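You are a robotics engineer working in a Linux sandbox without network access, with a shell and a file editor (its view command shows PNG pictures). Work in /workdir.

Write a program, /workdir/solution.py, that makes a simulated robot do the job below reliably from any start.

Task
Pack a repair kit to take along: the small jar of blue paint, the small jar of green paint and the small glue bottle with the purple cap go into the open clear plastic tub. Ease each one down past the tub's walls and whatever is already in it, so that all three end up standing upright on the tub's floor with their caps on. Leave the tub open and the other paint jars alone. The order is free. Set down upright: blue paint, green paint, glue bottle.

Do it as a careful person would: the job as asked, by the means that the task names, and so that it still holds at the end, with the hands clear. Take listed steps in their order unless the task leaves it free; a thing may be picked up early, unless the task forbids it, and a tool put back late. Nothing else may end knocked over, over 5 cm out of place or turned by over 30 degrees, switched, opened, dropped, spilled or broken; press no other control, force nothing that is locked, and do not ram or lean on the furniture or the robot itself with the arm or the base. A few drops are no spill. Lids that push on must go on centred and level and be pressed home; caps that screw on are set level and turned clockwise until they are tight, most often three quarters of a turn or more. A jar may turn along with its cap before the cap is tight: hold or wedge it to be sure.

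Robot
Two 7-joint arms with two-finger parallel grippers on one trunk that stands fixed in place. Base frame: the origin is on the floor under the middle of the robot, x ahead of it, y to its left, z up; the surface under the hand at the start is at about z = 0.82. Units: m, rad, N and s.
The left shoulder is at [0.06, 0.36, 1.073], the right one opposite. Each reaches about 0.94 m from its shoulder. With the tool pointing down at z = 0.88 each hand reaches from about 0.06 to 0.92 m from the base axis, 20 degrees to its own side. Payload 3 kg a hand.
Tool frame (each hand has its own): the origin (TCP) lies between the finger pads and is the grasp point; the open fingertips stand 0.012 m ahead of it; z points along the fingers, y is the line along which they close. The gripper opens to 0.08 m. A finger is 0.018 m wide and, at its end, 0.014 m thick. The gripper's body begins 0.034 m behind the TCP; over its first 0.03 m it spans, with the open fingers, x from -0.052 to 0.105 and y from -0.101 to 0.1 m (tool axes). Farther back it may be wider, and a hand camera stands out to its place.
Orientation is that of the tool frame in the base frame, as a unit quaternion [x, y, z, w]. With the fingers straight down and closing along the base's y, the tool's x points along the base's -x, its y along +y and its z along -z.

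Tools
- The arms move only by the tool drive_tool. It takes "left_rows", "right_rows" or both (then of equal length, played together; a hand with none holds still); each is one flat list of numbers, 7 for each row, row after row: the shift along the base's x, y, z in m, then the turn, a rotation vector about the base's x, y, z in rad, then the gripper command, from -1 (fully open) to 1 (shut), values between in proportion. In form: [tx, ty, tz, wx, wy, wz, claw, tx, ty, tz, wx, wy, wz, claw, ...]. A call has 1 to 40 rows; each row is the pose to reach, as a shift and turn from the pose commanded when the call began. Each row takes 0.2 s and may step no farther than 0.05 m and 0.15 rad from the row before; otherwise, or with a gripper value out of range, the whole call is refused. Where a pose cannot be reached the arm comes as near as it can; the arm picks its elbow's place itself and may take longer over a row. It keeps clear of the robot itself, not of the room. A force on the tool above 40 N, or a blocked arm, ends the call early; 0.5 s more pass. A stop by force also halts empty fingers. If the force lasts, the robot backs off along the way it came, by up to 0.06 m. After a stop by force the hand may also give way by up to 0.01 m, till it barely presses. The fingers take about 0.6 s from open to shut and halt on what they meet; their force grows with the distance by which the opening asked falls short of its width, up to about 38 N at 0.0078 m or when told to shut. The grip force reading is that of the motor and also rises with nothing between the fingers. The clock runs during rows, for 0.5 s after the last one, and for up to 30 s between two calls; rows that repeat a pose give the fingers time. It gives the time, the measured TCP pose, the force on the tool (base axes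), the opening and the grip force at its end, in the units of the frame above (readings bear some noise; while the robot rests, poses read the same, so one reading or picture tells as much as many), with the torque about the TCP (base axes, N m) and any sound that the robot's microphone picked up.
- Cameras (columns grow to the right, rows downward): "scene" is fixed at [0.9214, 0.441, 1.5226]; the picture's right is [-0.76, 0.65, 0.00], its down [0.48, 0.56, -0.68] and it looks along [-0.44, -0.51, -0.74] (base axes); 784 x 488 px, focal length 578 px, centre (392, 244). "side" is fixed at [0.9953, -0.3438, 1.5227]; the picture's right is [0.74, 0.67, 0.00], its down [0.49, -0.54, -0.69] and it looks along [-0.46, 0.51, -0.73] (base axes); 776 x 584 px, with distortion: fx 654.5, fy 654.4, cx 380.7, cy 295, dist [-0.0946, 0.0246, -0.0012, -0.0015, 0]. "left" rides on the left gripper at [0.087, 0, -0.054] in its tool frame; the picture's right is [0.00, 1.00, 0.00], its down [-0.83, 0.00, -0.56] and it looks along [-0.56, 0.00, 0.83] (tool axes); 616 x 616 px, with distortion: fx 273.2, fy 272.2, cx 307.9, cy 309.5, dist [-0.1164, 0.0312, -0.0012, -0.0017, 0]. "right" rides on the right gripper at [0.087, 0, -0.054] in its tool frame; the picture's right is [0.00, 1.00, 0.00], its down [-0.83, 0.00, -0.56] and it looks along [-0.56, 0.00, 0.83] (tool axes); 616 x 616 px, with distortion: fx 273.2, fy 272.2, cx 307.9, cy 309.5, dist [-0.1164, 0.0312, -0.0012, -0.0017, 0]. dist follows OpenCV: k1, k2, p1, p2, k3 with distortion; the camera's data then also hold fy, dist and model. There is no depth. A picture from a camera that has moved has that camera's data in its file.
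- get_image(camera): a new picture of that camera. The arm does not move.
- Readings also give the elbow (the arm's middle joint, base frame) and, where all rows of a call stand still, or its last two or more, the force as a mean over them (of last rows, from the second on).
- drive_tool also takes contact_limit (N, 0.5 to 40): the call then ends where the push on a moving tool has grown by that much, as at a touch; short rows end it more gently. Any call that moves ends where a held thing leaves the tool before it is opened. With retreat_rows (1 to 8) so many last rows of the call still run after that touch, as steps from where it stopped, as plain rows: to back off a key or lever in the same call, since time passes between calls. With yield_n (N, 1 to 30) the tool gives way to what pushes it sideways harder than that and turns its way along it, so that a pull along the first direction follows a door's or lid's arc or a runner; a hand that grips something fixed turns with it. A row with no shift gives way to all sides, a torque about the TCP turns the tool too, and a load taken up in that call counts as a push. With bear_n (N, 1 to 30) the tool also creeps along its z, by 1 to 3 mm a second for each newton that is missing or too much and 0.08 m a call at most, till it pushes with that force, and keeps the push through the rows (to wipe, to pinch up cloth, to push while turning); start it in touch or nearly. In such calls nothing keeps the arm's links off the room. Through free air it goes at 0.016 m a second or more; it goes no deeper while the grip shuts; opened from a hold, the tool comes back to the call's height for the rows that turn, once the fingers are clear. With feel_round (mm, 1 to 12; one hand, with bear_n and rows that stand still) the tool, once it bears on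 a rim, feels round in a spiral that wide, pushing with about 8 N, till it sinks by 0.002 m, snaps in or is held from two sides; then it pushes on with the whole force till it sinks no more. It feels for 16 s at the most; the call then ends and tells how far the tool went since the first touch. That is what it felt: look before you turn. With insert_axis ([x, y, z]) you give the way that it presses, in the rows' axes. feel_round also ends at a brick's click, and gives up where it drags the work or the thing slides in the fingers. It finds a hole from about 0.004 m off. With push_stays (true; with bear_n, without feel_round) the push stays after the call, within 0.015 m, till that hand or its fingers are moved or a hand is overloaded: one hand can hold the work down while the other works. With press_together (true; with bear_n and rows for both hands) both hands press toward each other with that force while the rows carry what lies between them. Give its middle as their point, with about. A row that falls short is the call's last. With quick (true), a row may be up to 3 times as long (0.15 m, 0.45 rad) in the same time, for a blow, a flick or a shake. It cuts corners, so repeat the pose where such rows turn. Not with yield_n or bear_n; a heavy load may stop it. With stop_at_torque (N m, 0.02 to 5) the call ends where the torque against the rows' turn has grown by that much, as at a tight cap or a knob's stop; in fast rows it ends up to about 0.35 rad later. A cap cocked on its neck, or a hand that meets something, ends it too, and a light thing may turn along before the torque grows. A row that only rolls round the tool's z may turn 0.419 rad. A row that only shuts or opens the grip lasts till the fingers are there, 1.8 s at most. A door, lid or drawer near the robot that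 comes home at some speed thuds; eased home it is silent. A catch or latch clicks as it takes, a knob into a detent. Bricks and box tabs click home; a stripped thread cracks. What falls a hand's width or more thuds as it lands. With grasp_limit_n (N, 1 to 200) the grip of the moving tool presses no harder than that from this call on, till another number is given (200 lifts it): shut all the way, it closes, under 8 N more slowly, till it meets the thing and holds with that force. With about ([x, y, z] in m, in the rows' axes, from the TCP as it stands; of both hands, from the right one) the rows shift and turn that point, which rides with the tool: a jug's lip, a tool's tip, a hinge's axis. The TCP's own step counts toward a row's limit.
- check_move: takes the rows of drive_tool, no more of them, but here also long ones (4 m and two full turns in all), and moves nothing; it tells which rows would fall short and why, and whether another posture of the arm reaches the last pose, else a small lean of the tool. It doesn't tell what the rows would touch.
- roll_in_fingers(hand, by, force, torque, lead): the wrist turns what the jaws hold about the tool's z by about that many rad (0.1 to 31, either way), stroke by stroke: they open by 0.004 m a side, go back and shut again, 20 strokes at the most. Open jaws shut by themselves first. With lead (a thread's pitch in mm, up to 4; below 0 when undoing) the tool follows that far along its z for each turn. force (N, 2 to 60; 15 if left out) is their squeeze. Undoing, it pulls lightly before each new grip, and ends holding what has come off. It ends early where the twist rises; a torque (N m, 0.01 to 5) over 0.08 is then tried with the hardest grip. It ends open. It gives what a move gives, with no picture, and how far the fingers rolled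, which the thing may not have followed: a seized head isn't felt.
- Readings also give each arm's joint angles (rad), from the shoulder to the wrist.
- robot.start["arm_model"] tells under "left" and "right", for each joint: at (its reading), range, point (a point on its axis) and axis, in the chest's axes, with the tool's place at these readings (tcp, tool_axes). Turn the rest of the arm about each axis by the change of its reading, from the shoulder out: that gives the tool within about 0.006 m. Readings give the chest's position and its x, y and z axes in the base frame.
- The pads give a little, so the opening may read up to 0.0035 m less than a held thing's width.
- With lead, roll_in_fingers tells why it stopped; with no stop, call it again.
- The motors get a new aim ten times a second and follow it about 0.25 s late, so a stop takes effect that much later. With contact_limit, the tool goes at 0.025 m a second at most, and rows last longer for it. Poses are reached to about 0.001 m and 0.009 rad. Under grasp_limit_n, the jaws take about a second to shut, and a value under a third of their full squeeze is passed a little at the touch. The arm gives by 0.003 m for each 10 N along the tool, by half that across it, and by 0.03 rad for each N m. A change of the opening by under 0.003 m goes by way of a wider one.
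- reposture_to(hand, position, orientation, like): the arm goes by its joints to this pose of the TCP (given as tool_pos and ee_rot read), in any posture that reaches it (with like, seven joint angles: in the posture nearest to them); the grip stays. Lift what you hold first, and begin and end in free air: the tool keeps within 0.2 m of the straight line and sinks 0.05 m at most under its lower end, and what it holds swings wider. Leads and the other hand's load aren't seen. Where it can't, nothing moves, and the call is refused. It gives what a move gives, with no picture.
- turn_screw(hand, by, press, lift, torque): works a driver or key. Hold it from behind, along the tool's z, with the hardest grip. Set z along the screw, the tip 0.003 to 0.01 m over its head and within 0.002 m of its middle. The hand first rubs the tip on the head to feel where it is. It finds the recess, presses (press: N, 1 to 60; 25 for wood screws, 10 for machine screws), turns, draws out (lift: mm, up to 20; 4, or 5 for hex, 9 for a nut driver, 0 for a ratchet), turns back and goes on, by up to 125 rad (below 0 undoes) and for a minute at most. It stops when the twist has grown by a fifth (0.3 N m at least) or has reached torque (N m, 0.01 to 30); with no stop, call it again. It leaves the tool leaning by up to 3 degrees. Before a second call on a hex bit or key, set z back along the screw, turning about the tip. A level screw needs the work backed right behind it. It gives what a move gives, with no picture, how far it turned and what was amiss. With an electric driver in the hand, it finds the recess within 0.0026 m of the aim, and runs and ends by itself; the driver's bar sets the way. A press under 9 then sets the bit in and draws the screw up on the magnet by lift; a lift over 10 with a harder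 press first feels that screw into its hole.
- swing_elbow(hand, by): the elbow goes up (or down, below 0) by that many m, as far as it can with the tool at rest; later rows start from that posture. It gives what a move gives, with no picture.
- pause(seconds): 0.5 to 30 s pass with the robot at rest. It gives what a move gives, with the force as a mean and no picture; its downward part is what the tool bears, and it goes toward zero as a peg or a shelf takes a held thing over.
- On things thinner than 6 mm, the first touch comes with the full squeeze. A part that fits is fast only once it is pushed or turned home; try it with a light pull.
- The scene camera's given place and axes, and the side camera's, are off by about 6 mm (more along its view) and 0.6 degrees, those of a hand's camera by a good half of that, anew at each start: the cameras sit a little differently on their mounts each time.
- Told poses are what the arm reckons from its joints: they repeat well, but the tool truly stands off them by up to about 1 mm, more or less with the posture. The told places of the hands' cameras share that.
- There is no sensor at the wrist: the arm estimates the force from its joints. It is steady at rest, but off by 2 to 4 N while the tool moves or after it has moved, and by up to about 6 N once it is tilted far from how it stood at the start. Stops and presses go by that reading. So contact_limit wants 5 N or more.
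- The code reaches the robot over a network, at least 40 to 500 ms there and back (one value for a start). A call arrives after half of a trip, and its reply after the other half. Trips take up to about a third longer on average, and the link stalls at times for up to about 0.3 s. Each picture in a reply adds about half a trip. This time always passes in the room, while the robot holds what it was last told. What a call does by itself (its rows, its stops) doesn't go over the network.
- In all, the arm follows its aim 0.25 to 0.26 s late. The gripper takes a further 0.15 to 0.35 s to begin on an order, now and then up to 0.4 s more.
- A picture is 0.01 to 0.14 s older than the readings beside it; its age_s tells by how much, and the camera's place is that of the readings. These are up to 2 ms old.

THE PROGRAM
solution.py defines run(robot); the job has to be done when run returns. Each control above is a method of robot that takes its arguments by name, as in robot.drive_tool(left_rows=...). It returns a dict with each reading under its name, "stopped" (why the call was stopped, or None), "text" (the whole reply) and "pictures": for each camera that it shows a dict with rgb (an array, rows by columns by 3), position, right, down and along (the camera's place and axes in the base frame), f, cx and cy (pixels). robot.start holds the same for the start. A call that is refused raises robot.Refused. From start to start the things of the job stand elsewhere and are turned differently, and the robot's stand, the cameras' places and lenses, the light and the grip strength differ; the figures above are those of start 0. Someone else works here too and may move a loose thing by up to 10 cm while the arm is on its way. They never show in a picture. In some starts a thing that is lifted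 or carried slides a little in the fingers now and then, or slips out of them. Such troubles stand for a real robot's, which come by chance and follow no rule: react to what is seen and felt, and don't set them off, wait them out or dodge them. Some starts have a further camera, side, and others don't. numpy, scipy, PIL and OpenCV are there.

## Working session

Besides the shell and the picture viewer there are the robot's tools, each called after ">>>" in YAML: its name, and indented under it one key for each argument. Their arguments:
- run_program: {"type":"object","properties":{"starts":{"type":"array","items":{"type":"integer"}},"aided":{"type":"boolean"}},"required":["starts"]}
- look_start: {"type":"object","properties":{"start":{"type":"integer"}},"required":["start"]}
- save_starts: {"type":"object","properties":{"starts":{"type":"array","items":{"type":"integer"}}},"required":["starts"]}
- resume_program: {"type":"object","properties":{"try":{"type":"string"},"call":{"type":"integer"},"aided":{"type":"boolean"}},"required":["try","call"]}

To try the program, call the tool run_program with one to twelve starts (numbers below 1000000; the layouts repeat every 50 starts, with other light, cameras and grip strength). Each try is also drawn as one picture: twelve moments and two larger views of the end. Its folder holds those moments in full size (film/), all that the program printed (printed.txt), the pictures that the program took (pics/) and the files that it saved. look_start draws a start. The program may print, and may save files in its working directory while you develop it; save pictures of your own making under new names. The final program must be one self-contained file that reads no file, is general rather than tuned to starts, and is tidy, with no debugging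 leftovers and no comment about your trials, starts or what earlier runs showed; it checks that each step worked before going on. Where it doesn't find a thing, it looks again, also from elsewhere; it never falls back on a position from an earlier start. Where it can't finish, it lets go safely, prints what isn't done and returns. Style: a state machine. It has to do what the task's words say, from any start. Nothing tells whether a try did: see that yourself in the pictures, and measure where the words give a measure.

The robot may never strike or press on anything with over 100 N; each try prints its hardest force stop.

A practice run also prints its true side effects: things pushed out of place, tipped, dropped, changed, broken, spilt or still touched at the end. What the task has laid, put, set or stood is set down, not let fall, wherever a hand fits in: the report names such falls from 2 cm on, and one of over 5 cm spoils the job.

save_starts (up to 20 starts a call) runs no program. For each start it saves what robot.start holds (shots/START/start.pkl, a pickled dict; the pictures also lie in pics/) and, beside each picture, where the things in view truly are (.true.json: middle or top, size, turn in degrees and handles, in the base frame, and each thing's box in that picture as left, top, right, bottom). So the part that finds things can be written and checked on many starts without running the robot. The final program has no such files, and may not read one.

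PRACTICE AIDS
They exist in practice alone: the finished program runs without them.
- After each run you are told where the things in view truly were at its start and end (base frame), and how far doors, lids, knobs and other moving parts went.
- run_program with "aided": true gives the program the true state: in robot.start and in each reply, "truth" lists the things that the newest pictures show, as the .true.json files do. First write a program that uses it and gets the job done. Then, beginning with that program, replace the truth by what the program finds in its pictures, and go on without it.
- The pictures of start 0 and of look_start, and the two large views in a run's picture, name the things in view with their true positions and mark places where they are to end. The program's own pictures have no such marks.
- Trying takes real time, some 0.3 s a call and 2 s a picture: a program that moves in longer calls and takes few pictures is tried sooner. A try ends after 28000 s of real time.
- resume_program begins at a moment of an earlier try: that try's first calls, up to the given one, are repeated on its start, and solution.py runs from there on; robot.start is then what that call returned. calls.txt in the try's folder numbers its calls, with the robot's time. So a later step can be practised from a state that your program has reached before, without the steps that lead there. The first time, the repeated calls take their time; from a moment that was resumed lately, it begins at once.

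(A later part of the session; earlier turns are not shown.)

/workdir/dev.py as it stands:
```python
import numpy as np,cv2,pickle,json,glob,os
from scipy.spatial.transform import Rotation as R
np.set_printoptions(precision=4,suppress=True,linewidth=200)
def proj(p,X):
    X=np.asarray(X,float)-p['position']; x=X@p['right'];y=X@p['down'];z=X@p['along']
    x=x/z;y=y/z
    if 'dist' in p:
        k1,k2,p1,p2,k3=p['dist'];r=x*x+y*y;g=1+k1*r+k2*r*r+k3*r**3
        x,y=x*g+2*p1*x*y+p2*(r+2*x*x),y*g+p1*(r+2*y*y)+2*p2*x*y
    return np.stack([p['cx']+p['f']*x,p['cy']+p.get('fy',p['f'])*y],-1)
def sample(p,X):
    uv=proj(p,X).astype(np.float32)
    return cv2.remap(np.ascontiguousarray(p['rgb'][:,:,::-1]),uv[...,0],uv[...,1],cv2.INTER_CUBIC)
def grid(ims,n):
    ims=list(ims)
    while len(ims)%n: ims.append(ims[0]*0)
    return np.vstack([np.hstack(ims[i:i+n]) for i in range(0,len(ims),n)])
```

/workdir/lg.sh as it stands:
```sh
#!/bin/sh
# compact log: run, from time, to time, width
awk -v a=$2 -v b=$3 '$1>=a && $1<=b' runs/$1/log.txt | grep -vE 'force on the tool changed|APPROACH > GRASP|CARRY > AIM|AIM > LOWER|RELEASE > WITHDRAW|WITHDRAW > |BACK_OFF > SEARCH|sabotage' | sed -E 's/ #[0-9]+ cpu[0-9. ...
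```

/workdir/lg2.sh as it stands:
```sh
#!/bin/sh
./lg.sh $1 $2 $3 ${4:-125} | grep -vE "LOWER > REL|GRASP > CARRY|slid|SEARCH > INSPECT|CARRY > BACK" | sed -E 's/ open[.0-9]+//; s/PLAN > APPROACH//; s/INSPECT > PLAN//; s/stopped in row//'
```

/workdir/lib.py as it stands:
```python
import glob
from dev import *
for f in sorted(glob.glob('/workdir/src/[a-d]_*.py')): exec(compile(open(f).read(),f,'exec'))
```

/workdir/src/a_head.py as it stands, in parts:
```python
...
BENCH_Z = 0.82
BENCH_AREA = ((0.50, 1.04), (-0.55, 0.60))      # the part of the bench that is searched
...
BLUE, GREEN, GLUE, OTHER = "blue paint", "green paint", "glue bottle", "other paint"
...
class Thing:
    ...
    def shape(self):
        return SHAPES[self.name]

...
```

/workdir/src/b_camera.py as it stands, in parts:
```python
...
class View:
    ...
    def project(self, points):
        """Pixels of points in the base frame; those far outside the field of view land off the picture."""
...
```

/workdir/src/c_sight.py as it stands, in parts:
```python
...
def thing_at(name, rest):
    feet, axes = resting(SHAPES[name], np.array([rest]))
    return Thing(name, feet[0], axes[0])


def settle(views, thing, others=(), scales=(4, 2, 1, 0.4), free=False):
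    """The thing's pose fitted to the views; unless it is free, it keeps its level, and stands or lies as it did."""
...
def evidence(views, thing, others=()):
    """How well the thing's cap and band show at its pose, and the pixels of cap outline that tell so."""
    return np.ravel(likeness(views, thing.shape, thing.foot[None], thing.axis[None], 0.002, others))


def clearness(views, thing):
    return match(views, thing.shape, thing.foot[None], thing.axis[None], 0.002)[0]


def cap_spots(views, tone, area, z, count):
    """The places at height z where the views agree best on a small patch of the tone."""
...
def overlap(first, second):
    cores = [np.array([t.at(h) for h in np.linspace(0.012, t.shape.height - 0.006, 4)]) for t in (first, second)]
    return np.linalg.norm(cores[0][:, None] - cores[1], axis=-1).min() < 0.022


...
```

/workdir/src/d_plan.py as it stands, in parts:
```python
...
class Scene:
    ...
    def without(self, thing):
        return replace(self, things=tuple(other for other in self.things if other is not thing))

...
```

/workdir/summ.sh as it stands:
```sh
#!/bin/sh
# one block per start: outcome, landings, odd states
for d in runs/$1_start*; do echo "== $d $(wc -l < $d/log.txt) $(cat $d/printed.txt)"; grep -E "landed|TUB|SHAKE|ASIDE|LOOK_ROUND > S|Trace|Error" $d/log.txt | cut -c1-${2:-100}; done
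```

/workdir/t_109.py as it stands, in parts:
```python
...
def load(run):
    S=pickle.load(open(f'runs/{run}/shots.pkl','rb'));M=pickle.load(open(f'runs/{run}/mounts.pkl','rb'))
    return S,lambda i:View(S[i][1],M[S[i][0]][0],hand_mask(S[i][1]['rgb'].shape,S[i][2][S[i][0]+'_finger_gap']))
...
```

>>> run_program:
  starts: [201,207,209,216,229,204,212,221]
  aided: true

```text
start 201: the program ran to its end; ended at 556 s after 300 calls; force stops 0; side effects: none; picture: runs/036_start201/film.png
truly, at the start (base frame, m): slate blue paint pot middle [0.8, 0.25, 0.845], turned -90.0 degrees; carry box top [0.701, 0.102, 0.824], turned -6.0 degrees; moss green paint pot middle [0.8, -0.13, 0.845], turned -90.0 degrees; super glue bottle middle [0.76, -0.23, 0.862], turned -90.0 degrees; super glue cap middle [0.76, -0.23, 0.892], turned -90.0 degrees; storage tub middle [0.701, 0.102, 0.85], turned -6.0 degrees; yellow ochre pot lid middle [0.76, 0.35, 0.868], turned -90.0 degrees; slate blue pot lid middle [0.8, 0.25, 0.868], turned -90.0 degrees; yellow ochre paint pot middle [0.76, 0.35, 0.845], turned -90.0 degrees; moss green pot lid middle [0.8, -0.13, 0.868], turned -90.0 degrees; lid middle [0.78, -0.5, 0.833], turned -90.0 degrees
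truly, at the end (base frame, m): slate blue paint pot middle [0.743, 0.1, 0.849], turned 61.0 degrees; carry box top [0.702, 0.103, 0.824], turned -5.0 degrees; moss green paint pot middle [0.702, 0.103, 0.849], turned -72.0 degrees; super glue bottle middle [0.658, 0.107, 0.866], turned -67.0 degrees; yellow ochre pot lid middle [0.76, 0.35, 0.868], turned -90.0 degrees; lid middle [0.78, -0.5, 0.833], turned -90.0 degrees; yellow ochre paint pot middle [0.76, 0.35, 0.845], turned -90.0 degrees
truly, parts that move: primer spray button slides from 0 (shut) to 3 (open) mm: -0 at the start, -0 to -0 on the way, -0 at the end; height gauge head slides from 0 (shut) to 95 (open) mm: 60 at the start, 60 to 60 on the way, 60 at the end
All three stand in the tub.

start 207: the program ran to its end; ended at 626 s after 319 calls; force stops 0; side effects: none; picture: runs/036_start207/film.png
truly, at the start (base frame, m): slate blue paint pot middle [0.8, 0.25, 0.845], turned -90.0 degrees; carry box top [0.714, 0.028, 0.824], turned 25.0 degrees; moss green paint pot middle [0.8, -0.13, 0.845], turned -90.0 degrees; super glue bottle middle [0.76, -0.23, 0.862], turned -90.0 degrees; yellow ochre pot lid middle [0.76, 0.35, 0.868], turned -90.0 degrees; slate blue pot lid middle [0.8, 0.25, 0.868], turned -90.0 degrees; super glue cap middle [0.76, -0.23, 0.892], turned -90.0 degrees; yellow ochre paint pot middle [0.76, 0.35, 0.845], turned -90.0 degrees; storage tub middle [0.714, 0.028, 0.85], turned 25.0 degrees; moss green pot lid middle [0.8, -0.13, 0.868], turned -90.0 degrees
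truly, at the end (base frame, m): slate blue paint pot middle [0.713, 0.03, 0.849], turned 130.0 degrees; carry box top [0.714, 0.03, 0.824], turned 27.0 degrees; moss green paint pot middle [0.751, 0.049, 0.849], turned 53.0 degrees; super glue bottle middle [0.676, 0.01, 0.866], turned -70.0 degrees; yellow ochre pot lid middle [0.76, 0.35, 0.868], turned -90.0 degrees; lid middle [0.78, -0.5, 0.833], turned -90.0 degrees; yellow ochre paint pot middle [0.76, 0.35, 0.845], turned -90.0 degrees
truly, parts that move: primer spray button slides from 0 (shut) to 3 (open) mm: -0 at the start, -0 to -0 on the way, -0 at the end; height gauge head slides from 0 (shut) to 95 (open) mm: 60 at the start, 60 to 60 on the way, 60 at the end
All three stand in the tub.

start 209: the program ran to its end; ended at 1360 s after 711 calls; force stops 0; side effects: none; picture: runs/036_start209/film.png
truly, at the start (base frame, m): slate blue paint pot middle [0.8, 0.25, 0.845], turned -90.0 degrees; carry box top [0.746, 0.115, 0.824], turned -26.0 degrees; moss green paint pot middle [0.8, -0.13, 0.845], turned -90.0 degrees; super glue bottle middle [0.76, -0.23, 0.862], turned -90.0 degrees; super glue cap middle [0.76, -0.23, 0.892], turned -90.0 degrees; storage tub middle [0.746, 0.115, 0.85], turned -26.0 degrees; yellow ochre pot lid middle [0.76, 0.35, 0.868], turned -90.0 degrees; slate blue pot lid middle [0.8, 0.25, 0.868], turned -90.0 degrees; moss green pot lid middle [0.8, -0.13, 0.868], turned -90.0 degrees; yellow ochre paint pot middle [0.76, 0.35, 0.845], turned -90.0 degrees
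truly, at the end (base frame, m): slate blue paint pot middle [0.749, 0.113, 0.849], turned 138.0 degrees; carry box top [0.748, 0.113, 0.824], turned -27.0 degrees; moss green paint pot middle [0.784, 0.094, 0.849], turned -4.0 degrees; super glue bottle middle [0.71, 0.132, 0.866], turned -81.0 degrees; yellow ochre pot lid middle [0.76, 0.35, 0.868], turned -90.0 degrees; lid middle [0.78, -0.5, 0.833], turned -90.0 degrees; yellow ochre paint pot middle [0.76, 0.35, 0.845], turned -90.0 degrees
truly, parts that move: primer spray button slides from 0 (shut) to 3 (open) mm: -0 at the start, -0 to -0 on the way, -0 at the end
All three stand in the tub.

start 216: the program ran to its end; ended at 710 s after 340 calls; force stops 0; side effects: none; picture: runs/036_start216/film.png
truly, at the start (base frame, m): slate blue paint pot middle [0.7, 0.3, 0.845], turned -90.0 degrees; carry box top [0.729, 0.075, 0.824], turned -177.0 degrees; moss green paint pot middle [0.7, -0.08, 0.845], turned -90.0 degrees; super glue bottle middle [0.66, -0.18, 0.862], turned -90.0 degrees; super glue cap middle [0.66, -0.18, 0.892], turned -90.0 degrees; moss green pot lid middle [0.7, -0.08, 0.868], turned -90.0 degrees; slate blue pot lid middle [0.7, 0.3, 0.868], turned -90.0 degrees; yellow ochre pot lid middle [0.66, 0.4, 0.868], turned -90.0 degrees; yellow ochre paint pot middle [0.66, 0.4, 0.845], turned -90.0 degrees; storage tub middle [0.729, 0.075, 0.85], turned -177.0 degrees; pigment dish middle [0.85, -0.19, 0.826], turned -90.0 degrees; lid middle [0.68, -0.45, 0.833], turned -90.0 degrees
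truly, at the end (base frame, m): slate blue paint pot middle [0.73, 0.078, 0.849], turned -176.0 degrees; carry box top [0.729, 0.077, 0.824], turned -176.0 degrees; moss green paint pot middle [0.773, 0.081, 0.849], turned -43.0 degrees; super glue bottle middle [0.688, 0.075, 0.866], turned -70.0 degrees; yellow ochre pot lid middle [0.66, 0.4, 0.868], turned -90.0 degrees; yellow ochre paint pot middle [0.66, 0.4, 0.845], turned -90.0 degrees; lid middle [0.68, -0.45, 0.833], turned -90.0 degrees; primer spray button middle [0.88, -0.485, 0.972], slid to -0.0 (shut 0.0, open 0.003)
truly, parts that move: primer spray button slides from 0 (shut) to 3 (open) mm: -0 at the start, -0 to -0 on the way, -0 at the end; height gauge head slides from 0 (shut) to 95 (open) mm: 60 at the start, 60 to 60 on the way, 60 at the end
All three stand in the tub.

start 229: the program ran to its end; ended at 166 s after 91 calls; force stops 0; side effects: none; picture: runs/036_start229/film.png
truly, at the start (base frame, m): slate blue paint pot middle [0.8, 0.25, 0.845], turned -90.0 degrees; carry box top [0.798, -0.006, 0.824], turned 46.0 degrees; moss green paint pot middle [0.8, -0.13, 0.845], turned -90.0 degrees; super glue bottle middle [0.76, -0.23, 0.862], turned -90.0 degrees; super glue cap middle [0.76, -0.23, 0.892], turned -90.0 degrees; yellow ochre pot lid middle [0.76, 0.35, 0.868], turned -90.0 degrees; moss green pot lid middle [0.8, -0.13, 0.868], turned -90.0 degrees; slate blue pot lid middle [0.8, 0.25, 0.868], turned -90.0 degrees; yellow ochre paint pot middle [0.76, 0.35, 0.845], turned -90.0 degrees
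truly, at the end (base frame, m): slate blue paint pot middle [0.793, -0.007, 0.849], turned -110.0 degrees; carry box top [0.798, -0.006, 0.824], turned 46.0 degrees; moss green paint pot middle [0.77, -0.034, 0.849], turned 0.0 degrees; super glue bottle middle [0.825, 0.025, 0.866], turned -81.0 degrees; yellow ochre pot lid middle [0.76, 0.35, 0.868], turned -90.0 degrees; lid middle [0.78, -0.5, 0.833], turned -90.0 degrees; yellow ochre paint pot middle [0.76, 0.35, 0.845], turned -90.0 degrees
truly, parts that move: primer spray button slides from 0 (shut) to 3 (open) mm: -0 at the start, -0 to -0 on the way, -0 at the end
All three stand in the tub.

start 204: the program ran to its end; ended at 644 s after 315 calls; force stops 0; side effects: none; picture: runs/036_start204/film.png
truly, at the start (base frame, m): slate blue paint pot middle [0.7, 0.25, 0.845], turned -90.0 degrees; carry box top [0.63, -0.011, 0.824], turned -96.0 degrees; moss green paint pot middle [0.7, -0.13, 0.845], turned -90.0 degrees; super glue bottle middle [0.66, -0.23, 0.862], turned -90.0 degrees; super glue cap middle [0.66, -0.23, 0.892], turned -90.0 degrees; slate blue pot lid middle [0.7, 0.25, 0.868], turned -90.0 degrees; yellow ochre pot lid middle [0.66, 0.35, 0.868], turned -90.0 degrees; moss green pot lid middle [0.7, -0.13, 0.868], turned -90.0 degrees; yellow ochre paint pot middle [0.66, 0.35, 0.845], turned -90.0 degrees; storage tub middle [0.63, -0.011, 0.85], turned -96.0 degrees
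truly, at the end (base frame, m): slate blue paint pot middle [0.625, -0.011, 0.849], turned -118.0 degrees; carry box top [0.627, -0.012, 0.824], turned -97.0 degrees; moss green paint pot middle [0.621, -0.052, 0.849], turned -152.0 degrees; super glue bottle middle [0.629, 0.031, 0.866], turned -49.0 degrees; yellow ochre pot lid middle [0.66, 0.35, 0.868], turned -90.0 degrees; lid middle [0.68, -0.5, 0.833], turned -90.0 degrees; yellow ochre paint pot middle [0.66, 0.35, 0.845], turned -90.0 degrees; primer spray button middle [0.88, -0.535, 0.972], slid to -0.0 (shut 0.0, open 0.003)
truly, parts that move: primer spray button slides from 0 (shut) to 3 (open) mm: -0 at the start, -0 to -0 on the way, -0 at the end; height gauge head slides from 0 (shut) to 95 (open) mm: 60 at the start, 60 to 60 on the way, 60 at the end
All three stand in the tub.

start 212: the program ran to its end; ended at 529 s after 221 calls; force stops 0; side effects: none; picture: runs/036_start212/film.png
truly, at the start (base frame, m): slate blue paint pot middle [0.7, 0.2, 0.845], turned -90.0 degrees; carry box top [0.733, 0.072, 0.824], turned -95.0 degrees; moss green paint pot middle [0.7, -0.18, 0.845], turned -90.0 degrees; super glue bottle middle [0.66, -0.28, 0.862], turned -90.0 degrees; yellow ochre pot lid middle [0.66, 0.3, 0.868], turned -90.0 degrees; yellow ochre paint pot middle [0.66, 0.3, 0.845], turned -90.0 degrees; slate blue pot lid middle [0.7, 0.2, 0.868], turned -90.0 degrees; super glue cap middle [0.66, -0.28, 0.892], turned -90.0 degrees; moss green pot lid middle [0.7, -0.18, 0.868], turned -90.0 degrees; storage tub middle [0.733, 0.072, 0.85], turned -95.0 degrees; rusty model barrier middle [0.85, 0.46, 0.829], turned -90.0 degrees; pigment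 dish middle [0.85, -0.29, 0.826], turned -90.0 degrees; pencil middle [0.94, 0.265, 0.824], turned 2.0 degrees; lid middle [0.68, -0.55, 0.833], turned -90.0 degrees; height gauge head middle [1.007, 0.456, 0.945], slid to 0.06 (shut 0.0, open 0.095); primer spray button middle [0.88, -0.585, 0.972], slid to -0.0 (shut 0.0, open 0.003)
truly, at the end (base frame, m): slate blue paint pot middle [0.73, 0.068, 0.849], turned 97.0 degrees; carry box top [0.734, 0.072, 0.824], turned -95.0 degrees; moss green paint pot middle [0.73, 0.031, 0.849], turned -50.0 degrees; super glue bottle middle [0.736, 0.114, 0.866], turned -50.0 degrees; lid middle [0.68, -0.55, 0.833], turned -90.0 degrees; yellow ochre pot lid middle [0.66, 0.3, 0.868], turned -90.0 degrees; yellow ochre paint pot middle [0.66, 0.3, 0.845], turned -90.0 degrees
truly, parts that move: height gauge head slides from 0 (shut) to 95 (open) mm: 60 at the start, 60 to 60 on the way, 60 at the end; primer spray button slides from 0 (shut) to 3 (open) mm: -0 at the start, -0 to -0 on the way, -0 at the end
All three stand in the tub.

start 221: the program ran to its end; ended at 200 s after 133 calls; force stops 0; side effects: super glue tipped; super glue on the floor; super glue/cap on the floor; super glue was dropped, not set down; picture: runs/036_start221/film.png
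truly, at the start (base frame, m): slate blue paint pot middle [0.8, 0.25, 0.845], turned -90.0 degrees; carry box top [0.709, -0.019, 0.824], turned -6.0 degrees; moss green paint pot middle [0.8, -0.13, 0.845], turned -90.0 degrees; super glue bottle middle [0.76, -0.23, 0.862], turned -90.0 degrees; super glue cap middle [0.76, -0.23, 0.892], turned -90.0 degrees; yellow ochre pot lid middle [0.76, 0.35, 0.868], turned -90.0 degrees; slate blue pot lid middle [0.8, 0.25, 0.868], turned -90.0 degrees; yellow ochre paint pot middle [0.76, 0.35, 0.845], turned -90.0 degrees; moss green pot lid middle [0.8, -0.13, 0.868], turned -90.0 degrees; lid middle [0.78, -0.5, 0.833], turned -90.0 degrees; storage tub middle [0.709, -0.019, 0.85], turned -6.0 degrees
truly, at the end (base frame, m): slate blue paint pot middle [0.706, -0.019, 0.849], turned -131.0 degrees; carry box top [0.709, -0.019, 0.824], turned -6.0 degrees; moss green paint pot middle [0.751, -0.024, 0.849], turned -110.0 degrees; super glue bottle middle [0.618, 0.123, 0.014], turned 17.0 degrees; yellow ochre pot lid middle [0.76, 0.35, 0.868], turned -90.0 degrees; lid middle [0.78, -0.5, 0.833], turned -90.0 degrees; yellow ochre paint pot middle [0.76, 0.35, 0.845], turned -90.0 degrees
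truly, parts that move: primer spray button slides from 0 (shut) to 3 (open) mm: -0 at the start, -0 to -0 on the way, -0 at the end
Not set down upright in the tub: glue bottle
```

```bash
cd /workdir && ./summ.sh 036 140; echo; ./lg2.sh 036_start221 0 400 150
```

```text
== runs/036_start201 161 All three stand in the tub.
177.3    !landed [0.034 0.001] 0.841 tilt 90 yaw rel 181.0
201.2 PLAN > TAKE_TUB #39 cpu1.8 right c14.1 pick[0.66  0.065 0.877][175. -48.] n10 lift0.038 to[0. 0.]
219.1 TAKE_TUB > MOVE_TUB #39 cpu0.0 gap 0.008 tub [0.701, 0.102, 0.85] -5.0 0
251.1 MOVE_TUB > SET_TUB_DOWN #39 cpu0.0 gap 0.0073 tub [0.698, 0.101, 0.912] -5.0 7
254.9 SET_TUB_DOWN > LEAVE_TUB #39 cpu0.0 
258.9 LEAVE_TUB > SEARCH #39 cpu0.0 gap 0.0199 tub [0.701, 0.102, 0.85] -5.0 0
370.9    !landed [ 0.042 -0.   ] 0.849 tilt 0 yaw rel 25.0
433.6    !landed [0. 0.] 0.849 tilt 0 yaw rel -64.0
518.4    !landed [-0.043  0.   ] 0.953 tilt 1 yaw rel -62.0
539.0 WITHDRAW > SHAKE_OFF #86 cpu0.1 
546.2 SHAKE_OFF > WITHDRAW #86 cpu0.0 
== runs/036_start204 159 All three stand in the tub.
47.2    !landed [-0.215  0.015] 0.837 tilt 90 yaw rel -78.0
125.8    !landed [-0.033  0.013] 0.841 tilt 90 yaw rel 92.0
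144.6 PLAN > TAKE_TUB #28 cpu3.3 left c12.1 pick[ 0.584 -0.042  0.877][265. -48.] n10 lift0.071 to[0. 0.]
158.2 TAKE_TUB > MOVE_TUB #28 cpu0.0 gap 0.0073 tub [0.629, -0.01, 0.851] -96.0 1
185.2 MOVE_TUB > SET_TUB_DOWN #28 cpu0.0 gap 0.0072 tub [0.627, -0.009, 0.918] -95.0 4
188.9 SET_TUB_DOWN > LEAVE_TUB #28 cpu0.0 
193.0 LEAVE_TUB > SEARCH #28 cpu0.0 gap 0.0201 tub [0.626, -0.008, 0.85] -95.0 0
259.9    !landed [-0.021  0.005] 0.849 tilt 0 yaw rel -14.0
323.1    !landed [-0.034 -0.005] 0.851 tilt 58 yaw rel 10.0
382.9 PLAN > TAKE_TUB #63 cpu7.3 left c11.1 pick[ 0.582 -0.039  0.877][264. -48.] n10 lift0.038 to[ 0.003 -0.002]
397.5 TAKE_TUB > MOVE_TUB #63 cpu0.0 gap 0.0078 tub [0.628, -0.007, 0.85] -97.0 0
422.8 MOVE_TUB > SET_TUB_DOWN #63 cpu0.0 gap 0.0073 tub [0.626, -0.009, 0.916] -95.0 5
426.6 SET_TUB_DOWN > LEAVE_TUB #63 cpu0.0 
430.8 LEAVE_TUB > SEARCH #63 cpu0.0 gap 0.0198 tub [0.629, -0.009, 0.85] -95.0 0
== runs/036_start207 161 All three stand in the tub.
153.5    !landed [0.096 0.174] 0.845 tilt 0 yaw rel 53.0
225.9    !landed [-0.001  0.003] 0.841 tilt 90 yaw rel -1.0
354.0    !landed [-0.001  0.003] 0.849 tilt 0 yaw rel 95.0
530.7    !landed [0.05  0.064] 0.845 tilt 0 yaw rel -73.0
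== runs/036_start209 262 All three stand in the tub.
38.1    !landed [0.039 0.001] 0.849 tilt 0 yaw rel -84.0
101.1    !landed [-0.041  0.001] 0.841 tilt 90 yaw rel 175.0
137.8 PLAN > TAKE_TUB #32 cpu1.5 right c12.8 pick[0.697 0.095 0.877][154. -48.] n10 lift0.038 to[0. 0.]
151.2 TAKE_TUB > MOVE_TUB #32 cpu0.0 gap 0.0078 tub [0.747, 0.116, 0.851] -26.0 1
180.2 MOVE_TUB > SET_TUB_DOWN #32 cpu0.0 gap 0.007 tub [0.746, 0.114, 0.917] -26.0 5
184.0 SET_TUB_DOWN > LEAVE_TUB #32 cpu0.0 
188.1 LEAVE_TUB > SEARCH #32 cpu0.0 gap 0.0204 tub [0.746, 0.115, 0.85] -26.0 0
360.3    !landed [ 0.038 -0.006] 0.841 tilt 90 yaw rel 189.0
383.8 LOOK_ROUND > SEARCH #73 cpu12.1 tub[0.746 0.116]154 glu[ 0.76 -0.23] oth[0.761 0.349] oth[0.778 0.097]t90h72 blu[0.75  0.114]t179h147 
418.0 PLAN > TAKE_TUB #80 cpu2.1 right c12.8 pick[0.697 0.094 0.877][154. -48.] n10 lift0.038 to[0.    0.001]
431.0 TAKE_TUB > MOVE_TUB #80 cpu0.0 gap 0.0078 tub [0.746, 0.116, 0.851] -26.0 1
459.6 MOVE_TUB > SET_TUB_DOWN #80 cpu0.0 gap 0.007 tub [0.746, 0.115, 0.916] -26.0 5
463.4 SET_TUB_DOWN > LEAVE_TUB #80 cpu0.0 
467.5 LEAVE_TUB > SEARCH #80 cpu0.0 gap 0.0204 tub [0.746, 0.115, 0.85] -26.0 0
582.4    !landed [ 0.02  -0.142] 0.837 tilt 90 yaw rel -57.0
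606.8 LOOK_ROUND > SEARCH #108 cpu5.5 tub[0.747 0.116]153 glu[ 0.761 -0.23 ] gre[ 0.764 -0.025]t90h10 oth[0.761 0.349]
633.6 LOOK_ROUND > SEARCH #118 cpu5.8 tub[0.745 0.115]154 glu[ 0.76 -0.23] gre[ 0.764 -0.025]t90h9 oth[0.76 0.35]
657.9 LOOK_ROUND > SEARCH #128 cpu6.4 tub[0.747 0.116]153 glu[ 0.761 -0.23 ] gre[ 0.764 -0.024]t90h6 oth[0.761 0.35 ]
1026.4 LOOK_ROUND > SEARCH #218 cpu6.1 tub[0.747 0.116]154 gre[ 0.763 -0.023]t90h5 glu[0.71  0.133] oth[0.761 0.349]
1053.8 LOOK_ROUND > SEARCH #228 cpu5.3 tub[0.746 0.115]153 gre[ 0.763 -0.025]t90h9 glu[0.709 0.134] oth[0.76  0.349]
1077.7 LOOK_ROUND > SEARCH #238 cpu5.9 tub[0.747 0.116]153 gre[ 0.763 -0.023]t90h0 glu[0.71  0.133] oth[0.761 0.35 ]
== runs/036_start212 108 All three stand in the tub.
54.1    !landed [-0.043 -0.001] 0.849 tilt 0 yaw rel -24.0
153.7    !landed [-0.017 -0.107] 0.837 tilt 90 yaw rel 5.0
256.3    !landed [ 0.037 -0.122] 0.837 tilt 90 yaw rel 6.0
364.8    !landed [ 0.009 -0.041] 0.906 tilt 0 yaw rel 192.0
== runs/036_start216 146 All three stand in the tub.
46.3    !landed [ 0.013 -0.168] 0.845 tilt 0 yaw rel 80.0
116.1    !landed [0.041 0.104] 0.837 tilt 90 yaw rel 1.0
269.5    !landed [0.081 0.077] 0.845 tilt 0 yaw rel 283.0
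302.6    !landed [ 0.005 -0.015] 0.895 tilt 87 yaw rel -1.0
329.8 LOOK_ROUND > SEARCH #61 cpu12.1 tub[0.728 0.077]5 glu[ 0.66 -0.18] oth[0.659 0.399] gre[0.724 0.092]t90h95z0.881 oth[0.742 0.087]t61h-
366.9 LOOK_ROUND > SEARCH #71 cpu6.7 tub[0.727 0.077]4 glu[ 0.66 -0.18] gre[0.721 0.088]t90h91z0.881 oth[0.66  0.401]
396.9 LOOK_ROUND > SEARCH #81 cpu5.1 tub[0.727 0.078]4 glu[ 0.659 -0.18 ] gre[0.721 0.094]t90h91z0.881 oth[0.66  0.401]
481.1 PLAN > TAKE_TUB #95 cpu7.0 right c14.1 pick[0.69  0.115 0.877][ 4. 48.] n10 lift0.106 to[0. 0.]
496.8 TAKE_TUB > MOVE_TUB #95 cpu0.0 gap 0.008 tub [0.729, 0.076, 0.85] -177.0 0
535.1 MOVE_TUB > SET_TUB_DOWN #95 cpu0.1 gap 0.0072 tub [0.729, 0.079, 0.952] -176.0 5
540.3 SET_TUB_DOWN > LEAVE_TUB #95 cpu0.0 
544.6 LEAVE_TUB > SEARCH #95 cpu0.0 gap 0.0199 tub [0.729, 0.076, 0.85] -176.0 0
== runs/036_start221 45 Not set down upright in the tub: glue bottle
80.2    !landed [ 0.042 -0.001] 0.929 tilt 0 yaw rel -104.0
110.9    !landed [-0.105  0.132] 0.014 tilt 90 yaw rel 23.0
134.9 LOOK_ROUND > SEARCH #30 cpu0.3 tub[ 0.707 -0.018]174 blu[ 0.705 -0.018] gre[ 0.75  -0.023] oth[0.76 0.35]
157.3 LOOK_ROUND > SEARCH #40 cpu0.3 tub[ 0.707 -0.018]173 blu[ 0.706 -0.019] gre[ 0.75  -0.023] oth[0.759 0.349]
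177.1 LOOK_ROUND > SEARCH #50 cpu0.3 tub[ 0.706 -0.018]174 blu[ 0.704 -0.019] gre[ 0.749 -0.023] oth[0.76 0.35] oth[1.026 0.412]t90h-92
== runs/036_start229 45 All three stand in the tub.
79.6    !landed [-0.04 -0.  ] 0.929 tilt 0 yaw rel -46.0
113.0    !landed [ 0.043 -0.   ] 0.866 tilt 0 yaw rel -116.0

13.7 CALIBRATE > INSPECT tub[.706 -.019]173 gre[.799 -.129] blu[.799 .25] glu[.76 -.23]
27.8  tub[.707 -.019]174 gre[.799 -.129] blu[.799 .25] glu[.76 -.23]
34.2  blue left c1.5 h.048 pick[354. .] place[314. -.] goal[.707 -.019 .824] tilt0
63.6  tub[.709 -.019]174 gre[.799 -.129] glu[.76 -.23] blu[.706 -.019]
68.5  green right c1.5 h.048 pick[374. .] place[354. -.] goal[.751 -.024 .824] tilt0
80.2 !landed [.042 -.001] .929 tilt 0 yaw rel -104.0
98.7  tub[.707 -.019]173 glu[.76 -.23] blu[.706 -.019] gre[.749 -.024]
98.7  glue right c.0 h.066 pick[373. .] place[393. -.] goal[.665 -.014 .824] tilt0
110.9 !landed [-.105 .132] .014 tilt 90 yaw rel 23.0
123.4 SEARCH > LOOK_ROUND tub[.707 -.018]174 blu[.705 -.018] gre[.75 -.023]
134.9 LOOK_ROUND > SEARCH tub[.707 -.018]174 blu[.705 -.018] gre[.75 -.023]
145.7 SEARCH > LOOK_ROUND tub[.707 -.018]173 blu[.706 -.019] gre[.75 -.023]
157.3 LOOK_ROUND > SEARCH tub[.707 -.018]173 blu[.706 -.019] gre[.75 -.023]
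165.4 SEARCH > LOOK_ROUND tub[.706 -.018]174 blu[.704 -.019] gre[.749 -.023] oth[1.026 .412]t90h-92
177.1 LOOK_ROUND > SEARCH tub[.706 -.018]174 blu[.704 -.019] gre[.749 -.023] oth[1.026 .412]t90h-92
182.5 SEARCH > LOOK_ROUND tub[.707 -.018]173 blu[.705 -.018] gre[.75 -.023]
194.2 LOOK_ROUND > INSPECT tub[.707 -.018]173 blu[.705 -.018] gre[.75 -.023]
196.0  tub[.707 -.02]174 blu[.705 -.019] gre[.75 -.024]
196.0 PLAN > FINISH 
200.1 FINISH > END 
200.1 END {'blue': ([.706, -.019, .849], 0), 'green': ([.751, -.024, .849], 0), 'glue': ([.618, .123, .014], 90), 'other': ([.76, .35, .845], 0), 'tub
```

```bash
cd /workdir && ./lg2.sh 036_start209 560 1400 170
```

```text
569.5  blue right c101.3 h.048 pick[374. 18.] place[394. 18.] goal[.748 .115 .824] tilt0
582.4 !moved green [.759, -.024, .837] -> [.762, -.024, .837] yaw -84.0 tilt 90
582.4 !landed [.02 -.142] .837 tilt 90 yaw rel -57.0
595.9 SEARCH > LOOK_ROUND tub[.747 .116]153 glu[.761 -.23] gre[.764 -.025]t90h10
606.8 LOOK_ROUND > SEARCH tub[.747 .116]153 glu[.761 -.23] gre[.764 -.025]t90h10
621.9 SEARCH > LOOK_ROUND tub[.745 .115]154 glu[.76 -.23] gre[.764 -.025]t90h9
633.6 LOOK_ROUND > SEARCH tub[.745 .115]154 glu[.76 -.23] gre[.764 -.025]t90h9
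646.5 SEARCH > LOOK_ROUND tub[.747 .116]153 glu[.761 -.23] gre[.764 -.024]t90h6
657.9 LOOK_ROUND > SEARCH tub[.747 .116]153 glu[.761 -.23] gre[.764 -.024]t90h6
669.2 SEARCH > LOOK_ROUND tub[.747 .116]154 glu[.761 -.23] gre[.764 -.024]t90h8
680.4 LOOK_ROUND > INSPECT tub[.747 .116]154 glu[.761 -.23] gre[.764 -.024]t90h8
688.0  tub[.748 .115]154 glu[.761 -.23] gre[.764 -.024]t90h8
696.4  green right c16.6 h.0265 pick[98. 10.] place[-30. 10.] goal[.793 -.087 .837] tilt90
704.8 GRASP > BACK_OFF gap .0725 dz 20.8 in hand None
718.3 SEARCH > LOOK_ROUND tub[.745 .115]154 glu[.76 -.231] gre[.764 -.023]t90h4
730.1 LOOK_ROUND > INSPECT tub[.745 .115]154 glu[.76 -.231] gre[.764 -.023]t90h4
737.7  tub[.748 .115]154 glu[.76 -.231] gre[.764 -.024]t90h9
745.9  green right c15.4 h.0265 pick[99. 10.] place[-. 10.] goal[.82 -.063 .837] tilt90
753.7 GRASP > BACK_OFF gap .0725 dz 20.4 in hand None
764.1 SEARCH > LOOK_ROUND tub[.747 .116]153 glu[.761 -.23] gre[.764 -.024]t90h7
775.6 LOOK_ROUND > INSPECT tub[.747 .116]153 glu[.761 -.23] gre[.764 -.024]t90h7
783.3  tub[.748 .115]154 glu[.761 -.23] gre[.764 -.024]t90h7
791.6  green right c17.0 h.0265 pick[97. .] place[-30. 10.] goal[.793 -.087 .837] tilt90
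799.8 GRASP > BACK_OFF gap .0725 dz 20.5 in hand None
807.9 SEARCH > LOOK_ROUND tub[.747 .116]154 glu[.761 -.23] gre[.763 -.023]t90h5
819.3 LOOK_ROUND > INSPECT tub[.747 .116]154 glu[.761 -.23] gre[.763 -.023]t90h5
827.5  tub[.748 .115]154 glu[.761 -.23] gre[.763 -.023]t90h5
835.5  green right c17.0 h.0265 pick[95. .] place[-30. 10.] goal[.793 -.087 .837] tilt90
843.1 GRASP > BACK_OFF gap .0725 dz 20.8 in hand None
856.9 SEARCH > LOOK_ROUND tub[.745 .115]154 glu[.76 -.231] gre[.763 -.025]t90h9
868.8 LOOK_ROUND > INSPECT tub[.745 .115]154 glu[.76 -.231] gre[.763 -.025]t90h9
876.2  tub[.748 .115]154 glu[.76 -.231] gre[.763 -.025]t90h9
884.1  green right c15.8 h.0265 pick[99. 20.] place[-. 10.] goal[.82 -.063 .837] tilt90
892.6 GRASP > BACK_OFF gap .0725 dz 18.3 in hand None
902.6 SEARCH > LOOK_ROUND tub[.747 .116]153 glu[.761 -.23] gre[.764 -.024]t90h6
913.9 LOOK_ROUND > INSPECT tub[.747 .116]153 glu[.761 -.23] gre[.764 -.024]t90h6
921.3  tub[.748 .115]154 glu[.761 -.23] gre[.764 -.024]t90h6
929.0  green right c16.0 h.0265 pick[96. 20.] place[-. 10.] goal[.82 -.063 .837] tilt90
936.6 GRASP > BACK_OFF gap .0725 dz 20.7 in hand None
944.9 SEARCH > LOOK_ROUND tub[.747 .116]153 glu[.76 -.23] gre[.763 -.023]t90h4
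955.8 LOOK_ROUND > INSPECT tub[.747 .116]153 glu[.76 -.23] gre[.763 -.023]t90h4
963.6  tub[.748 .115]154 glu[.76 -.23] gre[.763 -.023]t90h4
973.2  glue right c101.0 h.066 pick[374. 18.] place[384. 18.] goal[.71 .133 .824] tilt0
1004.3  tub[.745 .113]153 gre[.763 -.024]t90h8 glu[.709 .133]
1004.3 PLAN > SEARCH 
1015.4 SEARCH > LOOK_ROUND tub[.747 .116]154 gre[.763 -.023]t90h5 glu[.71 .133]
1026.4 LOOK_ROUND > SEARCH tub[.747 .116]154 gre[.763 -.023]t90h5 glu[.71 .133]
1042.0 SEARCH > LOOK_ROUND tub[.746 .115]153 gre[.763 -.025]t90h9 glu[.709 .134]
1053.8 LOOK_ROUND > SEARCH tub[.746 .115]153 gre[.763 -.025]t90h9 glu[.709 .134]
1066.5 SEARCH > LOOK_ROUND tub[.747 .116]153 gre[.763 -.023]t90h0 glu[.71 .133]
1077.7 LOOK_ROUND > SEARCH tub[.747 .116]153 gre[.763 -.023]t90h0 glu[.71 .133]
1088.3 SEARCH > LOOK_ROUND tub[.746 .116]154 gre[.763 -.023]t90h5 glu[.71 .134]
1099.3 LOOK_ROUND > INSPECT tub[.746 .116]154 gre[.763 -.023]t90h5 glu[.71 .134] blu[.704 -.02]t90h8
1106.6  tub[.748 .115]154 gre[.763 -.023]t90h5 glu[.71 .133] blu[.704 -.02]t90h8
1117.8  blue right c12.8 h.022 pick[8. 20.] place[90. 20.] goal[.74 -.216 .837] tilt90
1126.2 !moved blue [.701, -.021, .837] -> [.701, -.025, .837] yaw -73.0 tilt 90
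1148.6  blue right c10.6 h.048 pick[90. -45.] place[334. 45.] goal[.71 -.08 .82] tilt0
1165.4 !moved blue [.739, -.193, .837] -> [.741, -.195, .837] yaw 3.0 tilt 90
1195.6  blue left c102.3 h.048 pick[204. -10.] place[374. -10.] goal[.748 .115 .824] tilt0
1231.2  tub[.748 .115]154 gre[.764 -.024]t90h6 glu[.711 .133] blu[.748 .114]
1240.6  green right c14.4 h.0265 pick[96. 10.] place[-. .] goal[.74 -.083 .837] tilt90
1294.0  green right c10.0 h.048 pick[-91. -50.] place[344. 40.] goal[.71 -.08 .82] tilt0
1327.9  green left c2.5 h.048 pick[324. 10.] place[364. 10.] goal[.786 .096 .824] tilt0
1349.4 !moved tub [.746, .115, .85] -> [.748, .113, .85] yaw -27.0 tilt 0
1356.3  tub[.749 .113]152 glu[.712 .133] blu[.748 .114] gre[.785 .094]
1356.3 PLAN > FINISH 
1360.2 FINISH > END 
1360.2 END {'blue': ([.749, .113, .849], 0), 'green': ([.784, .094, .849], 0), 'glue': ([.71, .132, .866], 0), 'tub': ([.748, .113, .85], 0), 'other': ([.76, .35, .845], 
```

```bash
cd /workdir && cat t_109.py | head -30; grep -nE "SEARCH > |LOOK_ROUND > " runs/036_start209/log.txt | sed -n 10,22p | cut -c1-80
```

```text
from lib import *
def load(run):
    S=pickle.load(open(f'runs/{run}/shots.pkl','rb'));M=pickle.load(open(f'runs/{run}/mounts.pkl','rb'))
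    return S,lambda i:View(S[i][1],M[S[i][0]][0],hand_mask(S[i][1]['rgb'].shape,S[i][2][S[i][0]+'_finger_gap']))
if __name__=='__main__':
    S,V=load('034_start109');I=[i for i,s in enumerate(S) if s[3]=='INSPECT'];print(I[:6])
    blue=thing_at(BLUE,[*(np.array([.776,.175])+.021*direction(np.pi/2,np.radians(-107))[:2]),BENCH_Z,np.pi/2,np.radians(-107)])
    for i in I[1:4]:
        v=V(i);f=settle([v],blue,(),(2,1,.4));print(i,f.middle.round(3),evidence([v],f),v.faces(blue.middle),v.origin.round(2))
    v=V(I[1]);c=v.project(blue.middle).astype(int);cv2.imwrite('v.png',cv2.resize(v.rgb[max(c[1]-90,0):c[1]+90,max(c[0]-110,0):c[0]+110,::-1],None,fx=2,fy=2))
97:476.0 SEARCH > LOOK_ROUND #84 cpu1.5 tub[0.747 0.116]154 glu[ 0.76 -0.23] oth
98:487.1 LOOK_ROUND > INSPECT #88 cpu7.9 tub[0.747 0.116]154 glu[ 0.76 -0.23] ot
126:595.9 SEARCH > LOOK_ROUND #104 cpu1.1 tub[0.747 0.116]153 glu[ 0.761 -0.23 ]
127:606.8 LOOK_ROUND > SEARCH #108 cpu5.5 tub[0.747 0.116]153 glu[ 0.761 -0.23 ]
128:621.9 SEARCH > LOOK_ROUND #114 cpu1.5 tub[0.745 0.115]154 glu[ 0.76 -0.23] g
129:633.6 LOOK_ROUND > SEARCH #118 cpu5.8 tub[0.745 0.115]154 glu[ 0.76 -0.23] g
130:646.5 SEARCH > LOOK_ROUND #124 cpu1.6 tub[0.747 0.116]153 glu[ 0.761 -0.23 ]
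131:657.9 LOOK_ROUND > SEARCH #128 cpu6.4 tub[0.747 0.116]153 glu[ 0.761 -0.23 ]
132:669.2 SEARCH > LOOK_ROUND #132 cpu1.2 tub[0.747 0.116]154 glu[ 0.761 -0.23 ]
133:680.4 LOOK_ROUND > INSPECT #136 cpu6.3 tub[0.747 0.116]154 glu[ 0.761 -0.23 
140:718.3 SEARCH > LOOK_ROUND #144 cpu1.7 tub[0.745 0.115]154 glu[ 0.76  -0.231]
141:730.1 LOOK_ROUND > INSPECT #148 cpu6.2 tub[0.745 0.115]154 glu[ 0.76  -0.231
148:764.1 SEARCH > LOOK_ROUND #156 cpu1.6 tub[0.747 0.116]153 glu[ 0.761 -0.23 ]
```

```bash
cd /workdir && cat > t_209.py <<'E'
from t_109 import *
S,V=load('036_start209')
views=[V(i) for i in range(108,114)]
t=[x for x in S[113][4] if 'blue paint' in x['name']];print(t)
p=np.array([.73,-.022,.837]);tiles=[]
for v in views:
    c=v.project(p).astype(int);im=np.zeros((140,180,3),np.float32);x=v.rgb[max(c[1]-70,0):c[1]+70,max(c[0]-90,0):c[0]+90,::-1];im[:x.shape[0],:x.shape[1]]=x;tiles.append(cv2.resize(im,None,fx=2,fy=2))
cv2.imwrite('v.png',np.vstack([np.hstack(tiles[:3]),np.hstack(tiles[3:])]))
green=thing_at(GREEN,[.764+.021*np.cos(.14),-.024+.021*np.sin(.14),BENCH_Z,np.pi/2,.14]);green=settle(views,green);print(green.middle,green.heading,evidence(views,green))
blue=thing_at(BLUE,[.701+.021*np.cos(.25),-.021+.021*np.sin(.25),BENCH_Z,np.pi/2,.25]);blue=settle(views,blue,[green]);print(blue.middle,blue.heading,evidence(views,blue),clearness(views,blue))
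w=[v.without([green]) for v in views];print(evidence(w,blue),clearness(w,blue),overlap(blue,green))
print(cap_spots(w,'black',BENCH_AREA,BENCH_Z+.019,9))
E
python3 t_209.py
```

```text
[{'name': 'slate blue paint pot', 'centre': [0.702, -0.021, 0.837], 'size': [0.034, 0.034, 0.05], 'yaw': -83.0, 'tilt': 90, 'foot_top_z': [0.817, 0.856]}]
[ 0.7635 -0.0249  0.837 ] 0.16400000000000003 [  0.6157   0.1403 151.0677]
[ 0.7044 -0.0201  0.837 ] 0.08999999999999998 [  0.5087   0.1938 249.3178] 0.4142096986423431
[  0.4948   0.1938 158.1172] 0.40450468640182224 False
[array([0.776, 0.356]), array([ 0.725, -0.013]), array([ 0.62, -0.55]), array([ 0.959, -0.514]), array([ 0.608, -0.403]), array([ 0.59 , -0.484]), array([0.62 , 0.584]), array([ 0.68 , -0.016]), array([0.617, 0.56 ])][ WARN:0@0.801] global loadsave.cpp:1063 imwrite_ Unsupported depth image for selected encoder is fallbacked to CV_8U.
```

View /workdir/v.png

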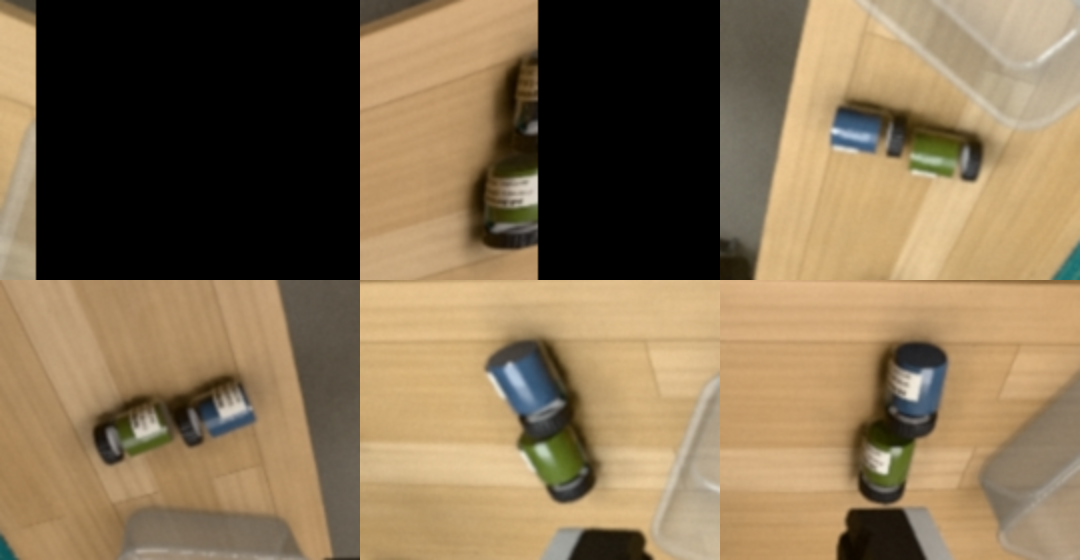

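```bash
cd /workdir && cat lib.py; cat t_stock.py; ls runs | wc -l; nproc; ls runs/*/shots.pkl | wc -l; du -sh runs
```

```text
import glob
from dev import *
for f in sorted(glob.glob('/workdir/src/[a-d]_*.py')): exec(compile(open(f).read(),f,'exec'))
from data import *
import sys,time
def show(T): return ' '.join(f"{t.name[:3]}{t.middle[:2].round(3)}"+('' if t.upright else f"t{np.degrees(t.tilt):.0f}h{np.degrees(t.heading):.0f}") for t in T)
for run in sys.argv[1:]:
    V,M=load('/workdir/runs/'+run); g=[]
    for n,v in enumerate(V+[None]):
        if v is not None and v.tag in('SEARCH','CALIBRATE') and len(g)<(10 if v.tag=='CALIBRATE' else 4): g.append(v); continue
        if len(g)>=4:
            t0=time.time();tub=find_tub(g); T=find_things(g,tub,[]); tr=g[-1].truth
            bad=[k for k in SHAPES if not any(t.name==k and np.linalg.norm(t.middle[:2]-tr[k]['centre'][:2])<.006 and t.upright==(not tr[k].get('tilt')) for t in T)]
            print(run,n,'ok' if not bad and len(T)==4 else f'BAD {bad} '+show(T),round(time.time()-t0,1))
        g=[]
138
2
113
12G	runs
```

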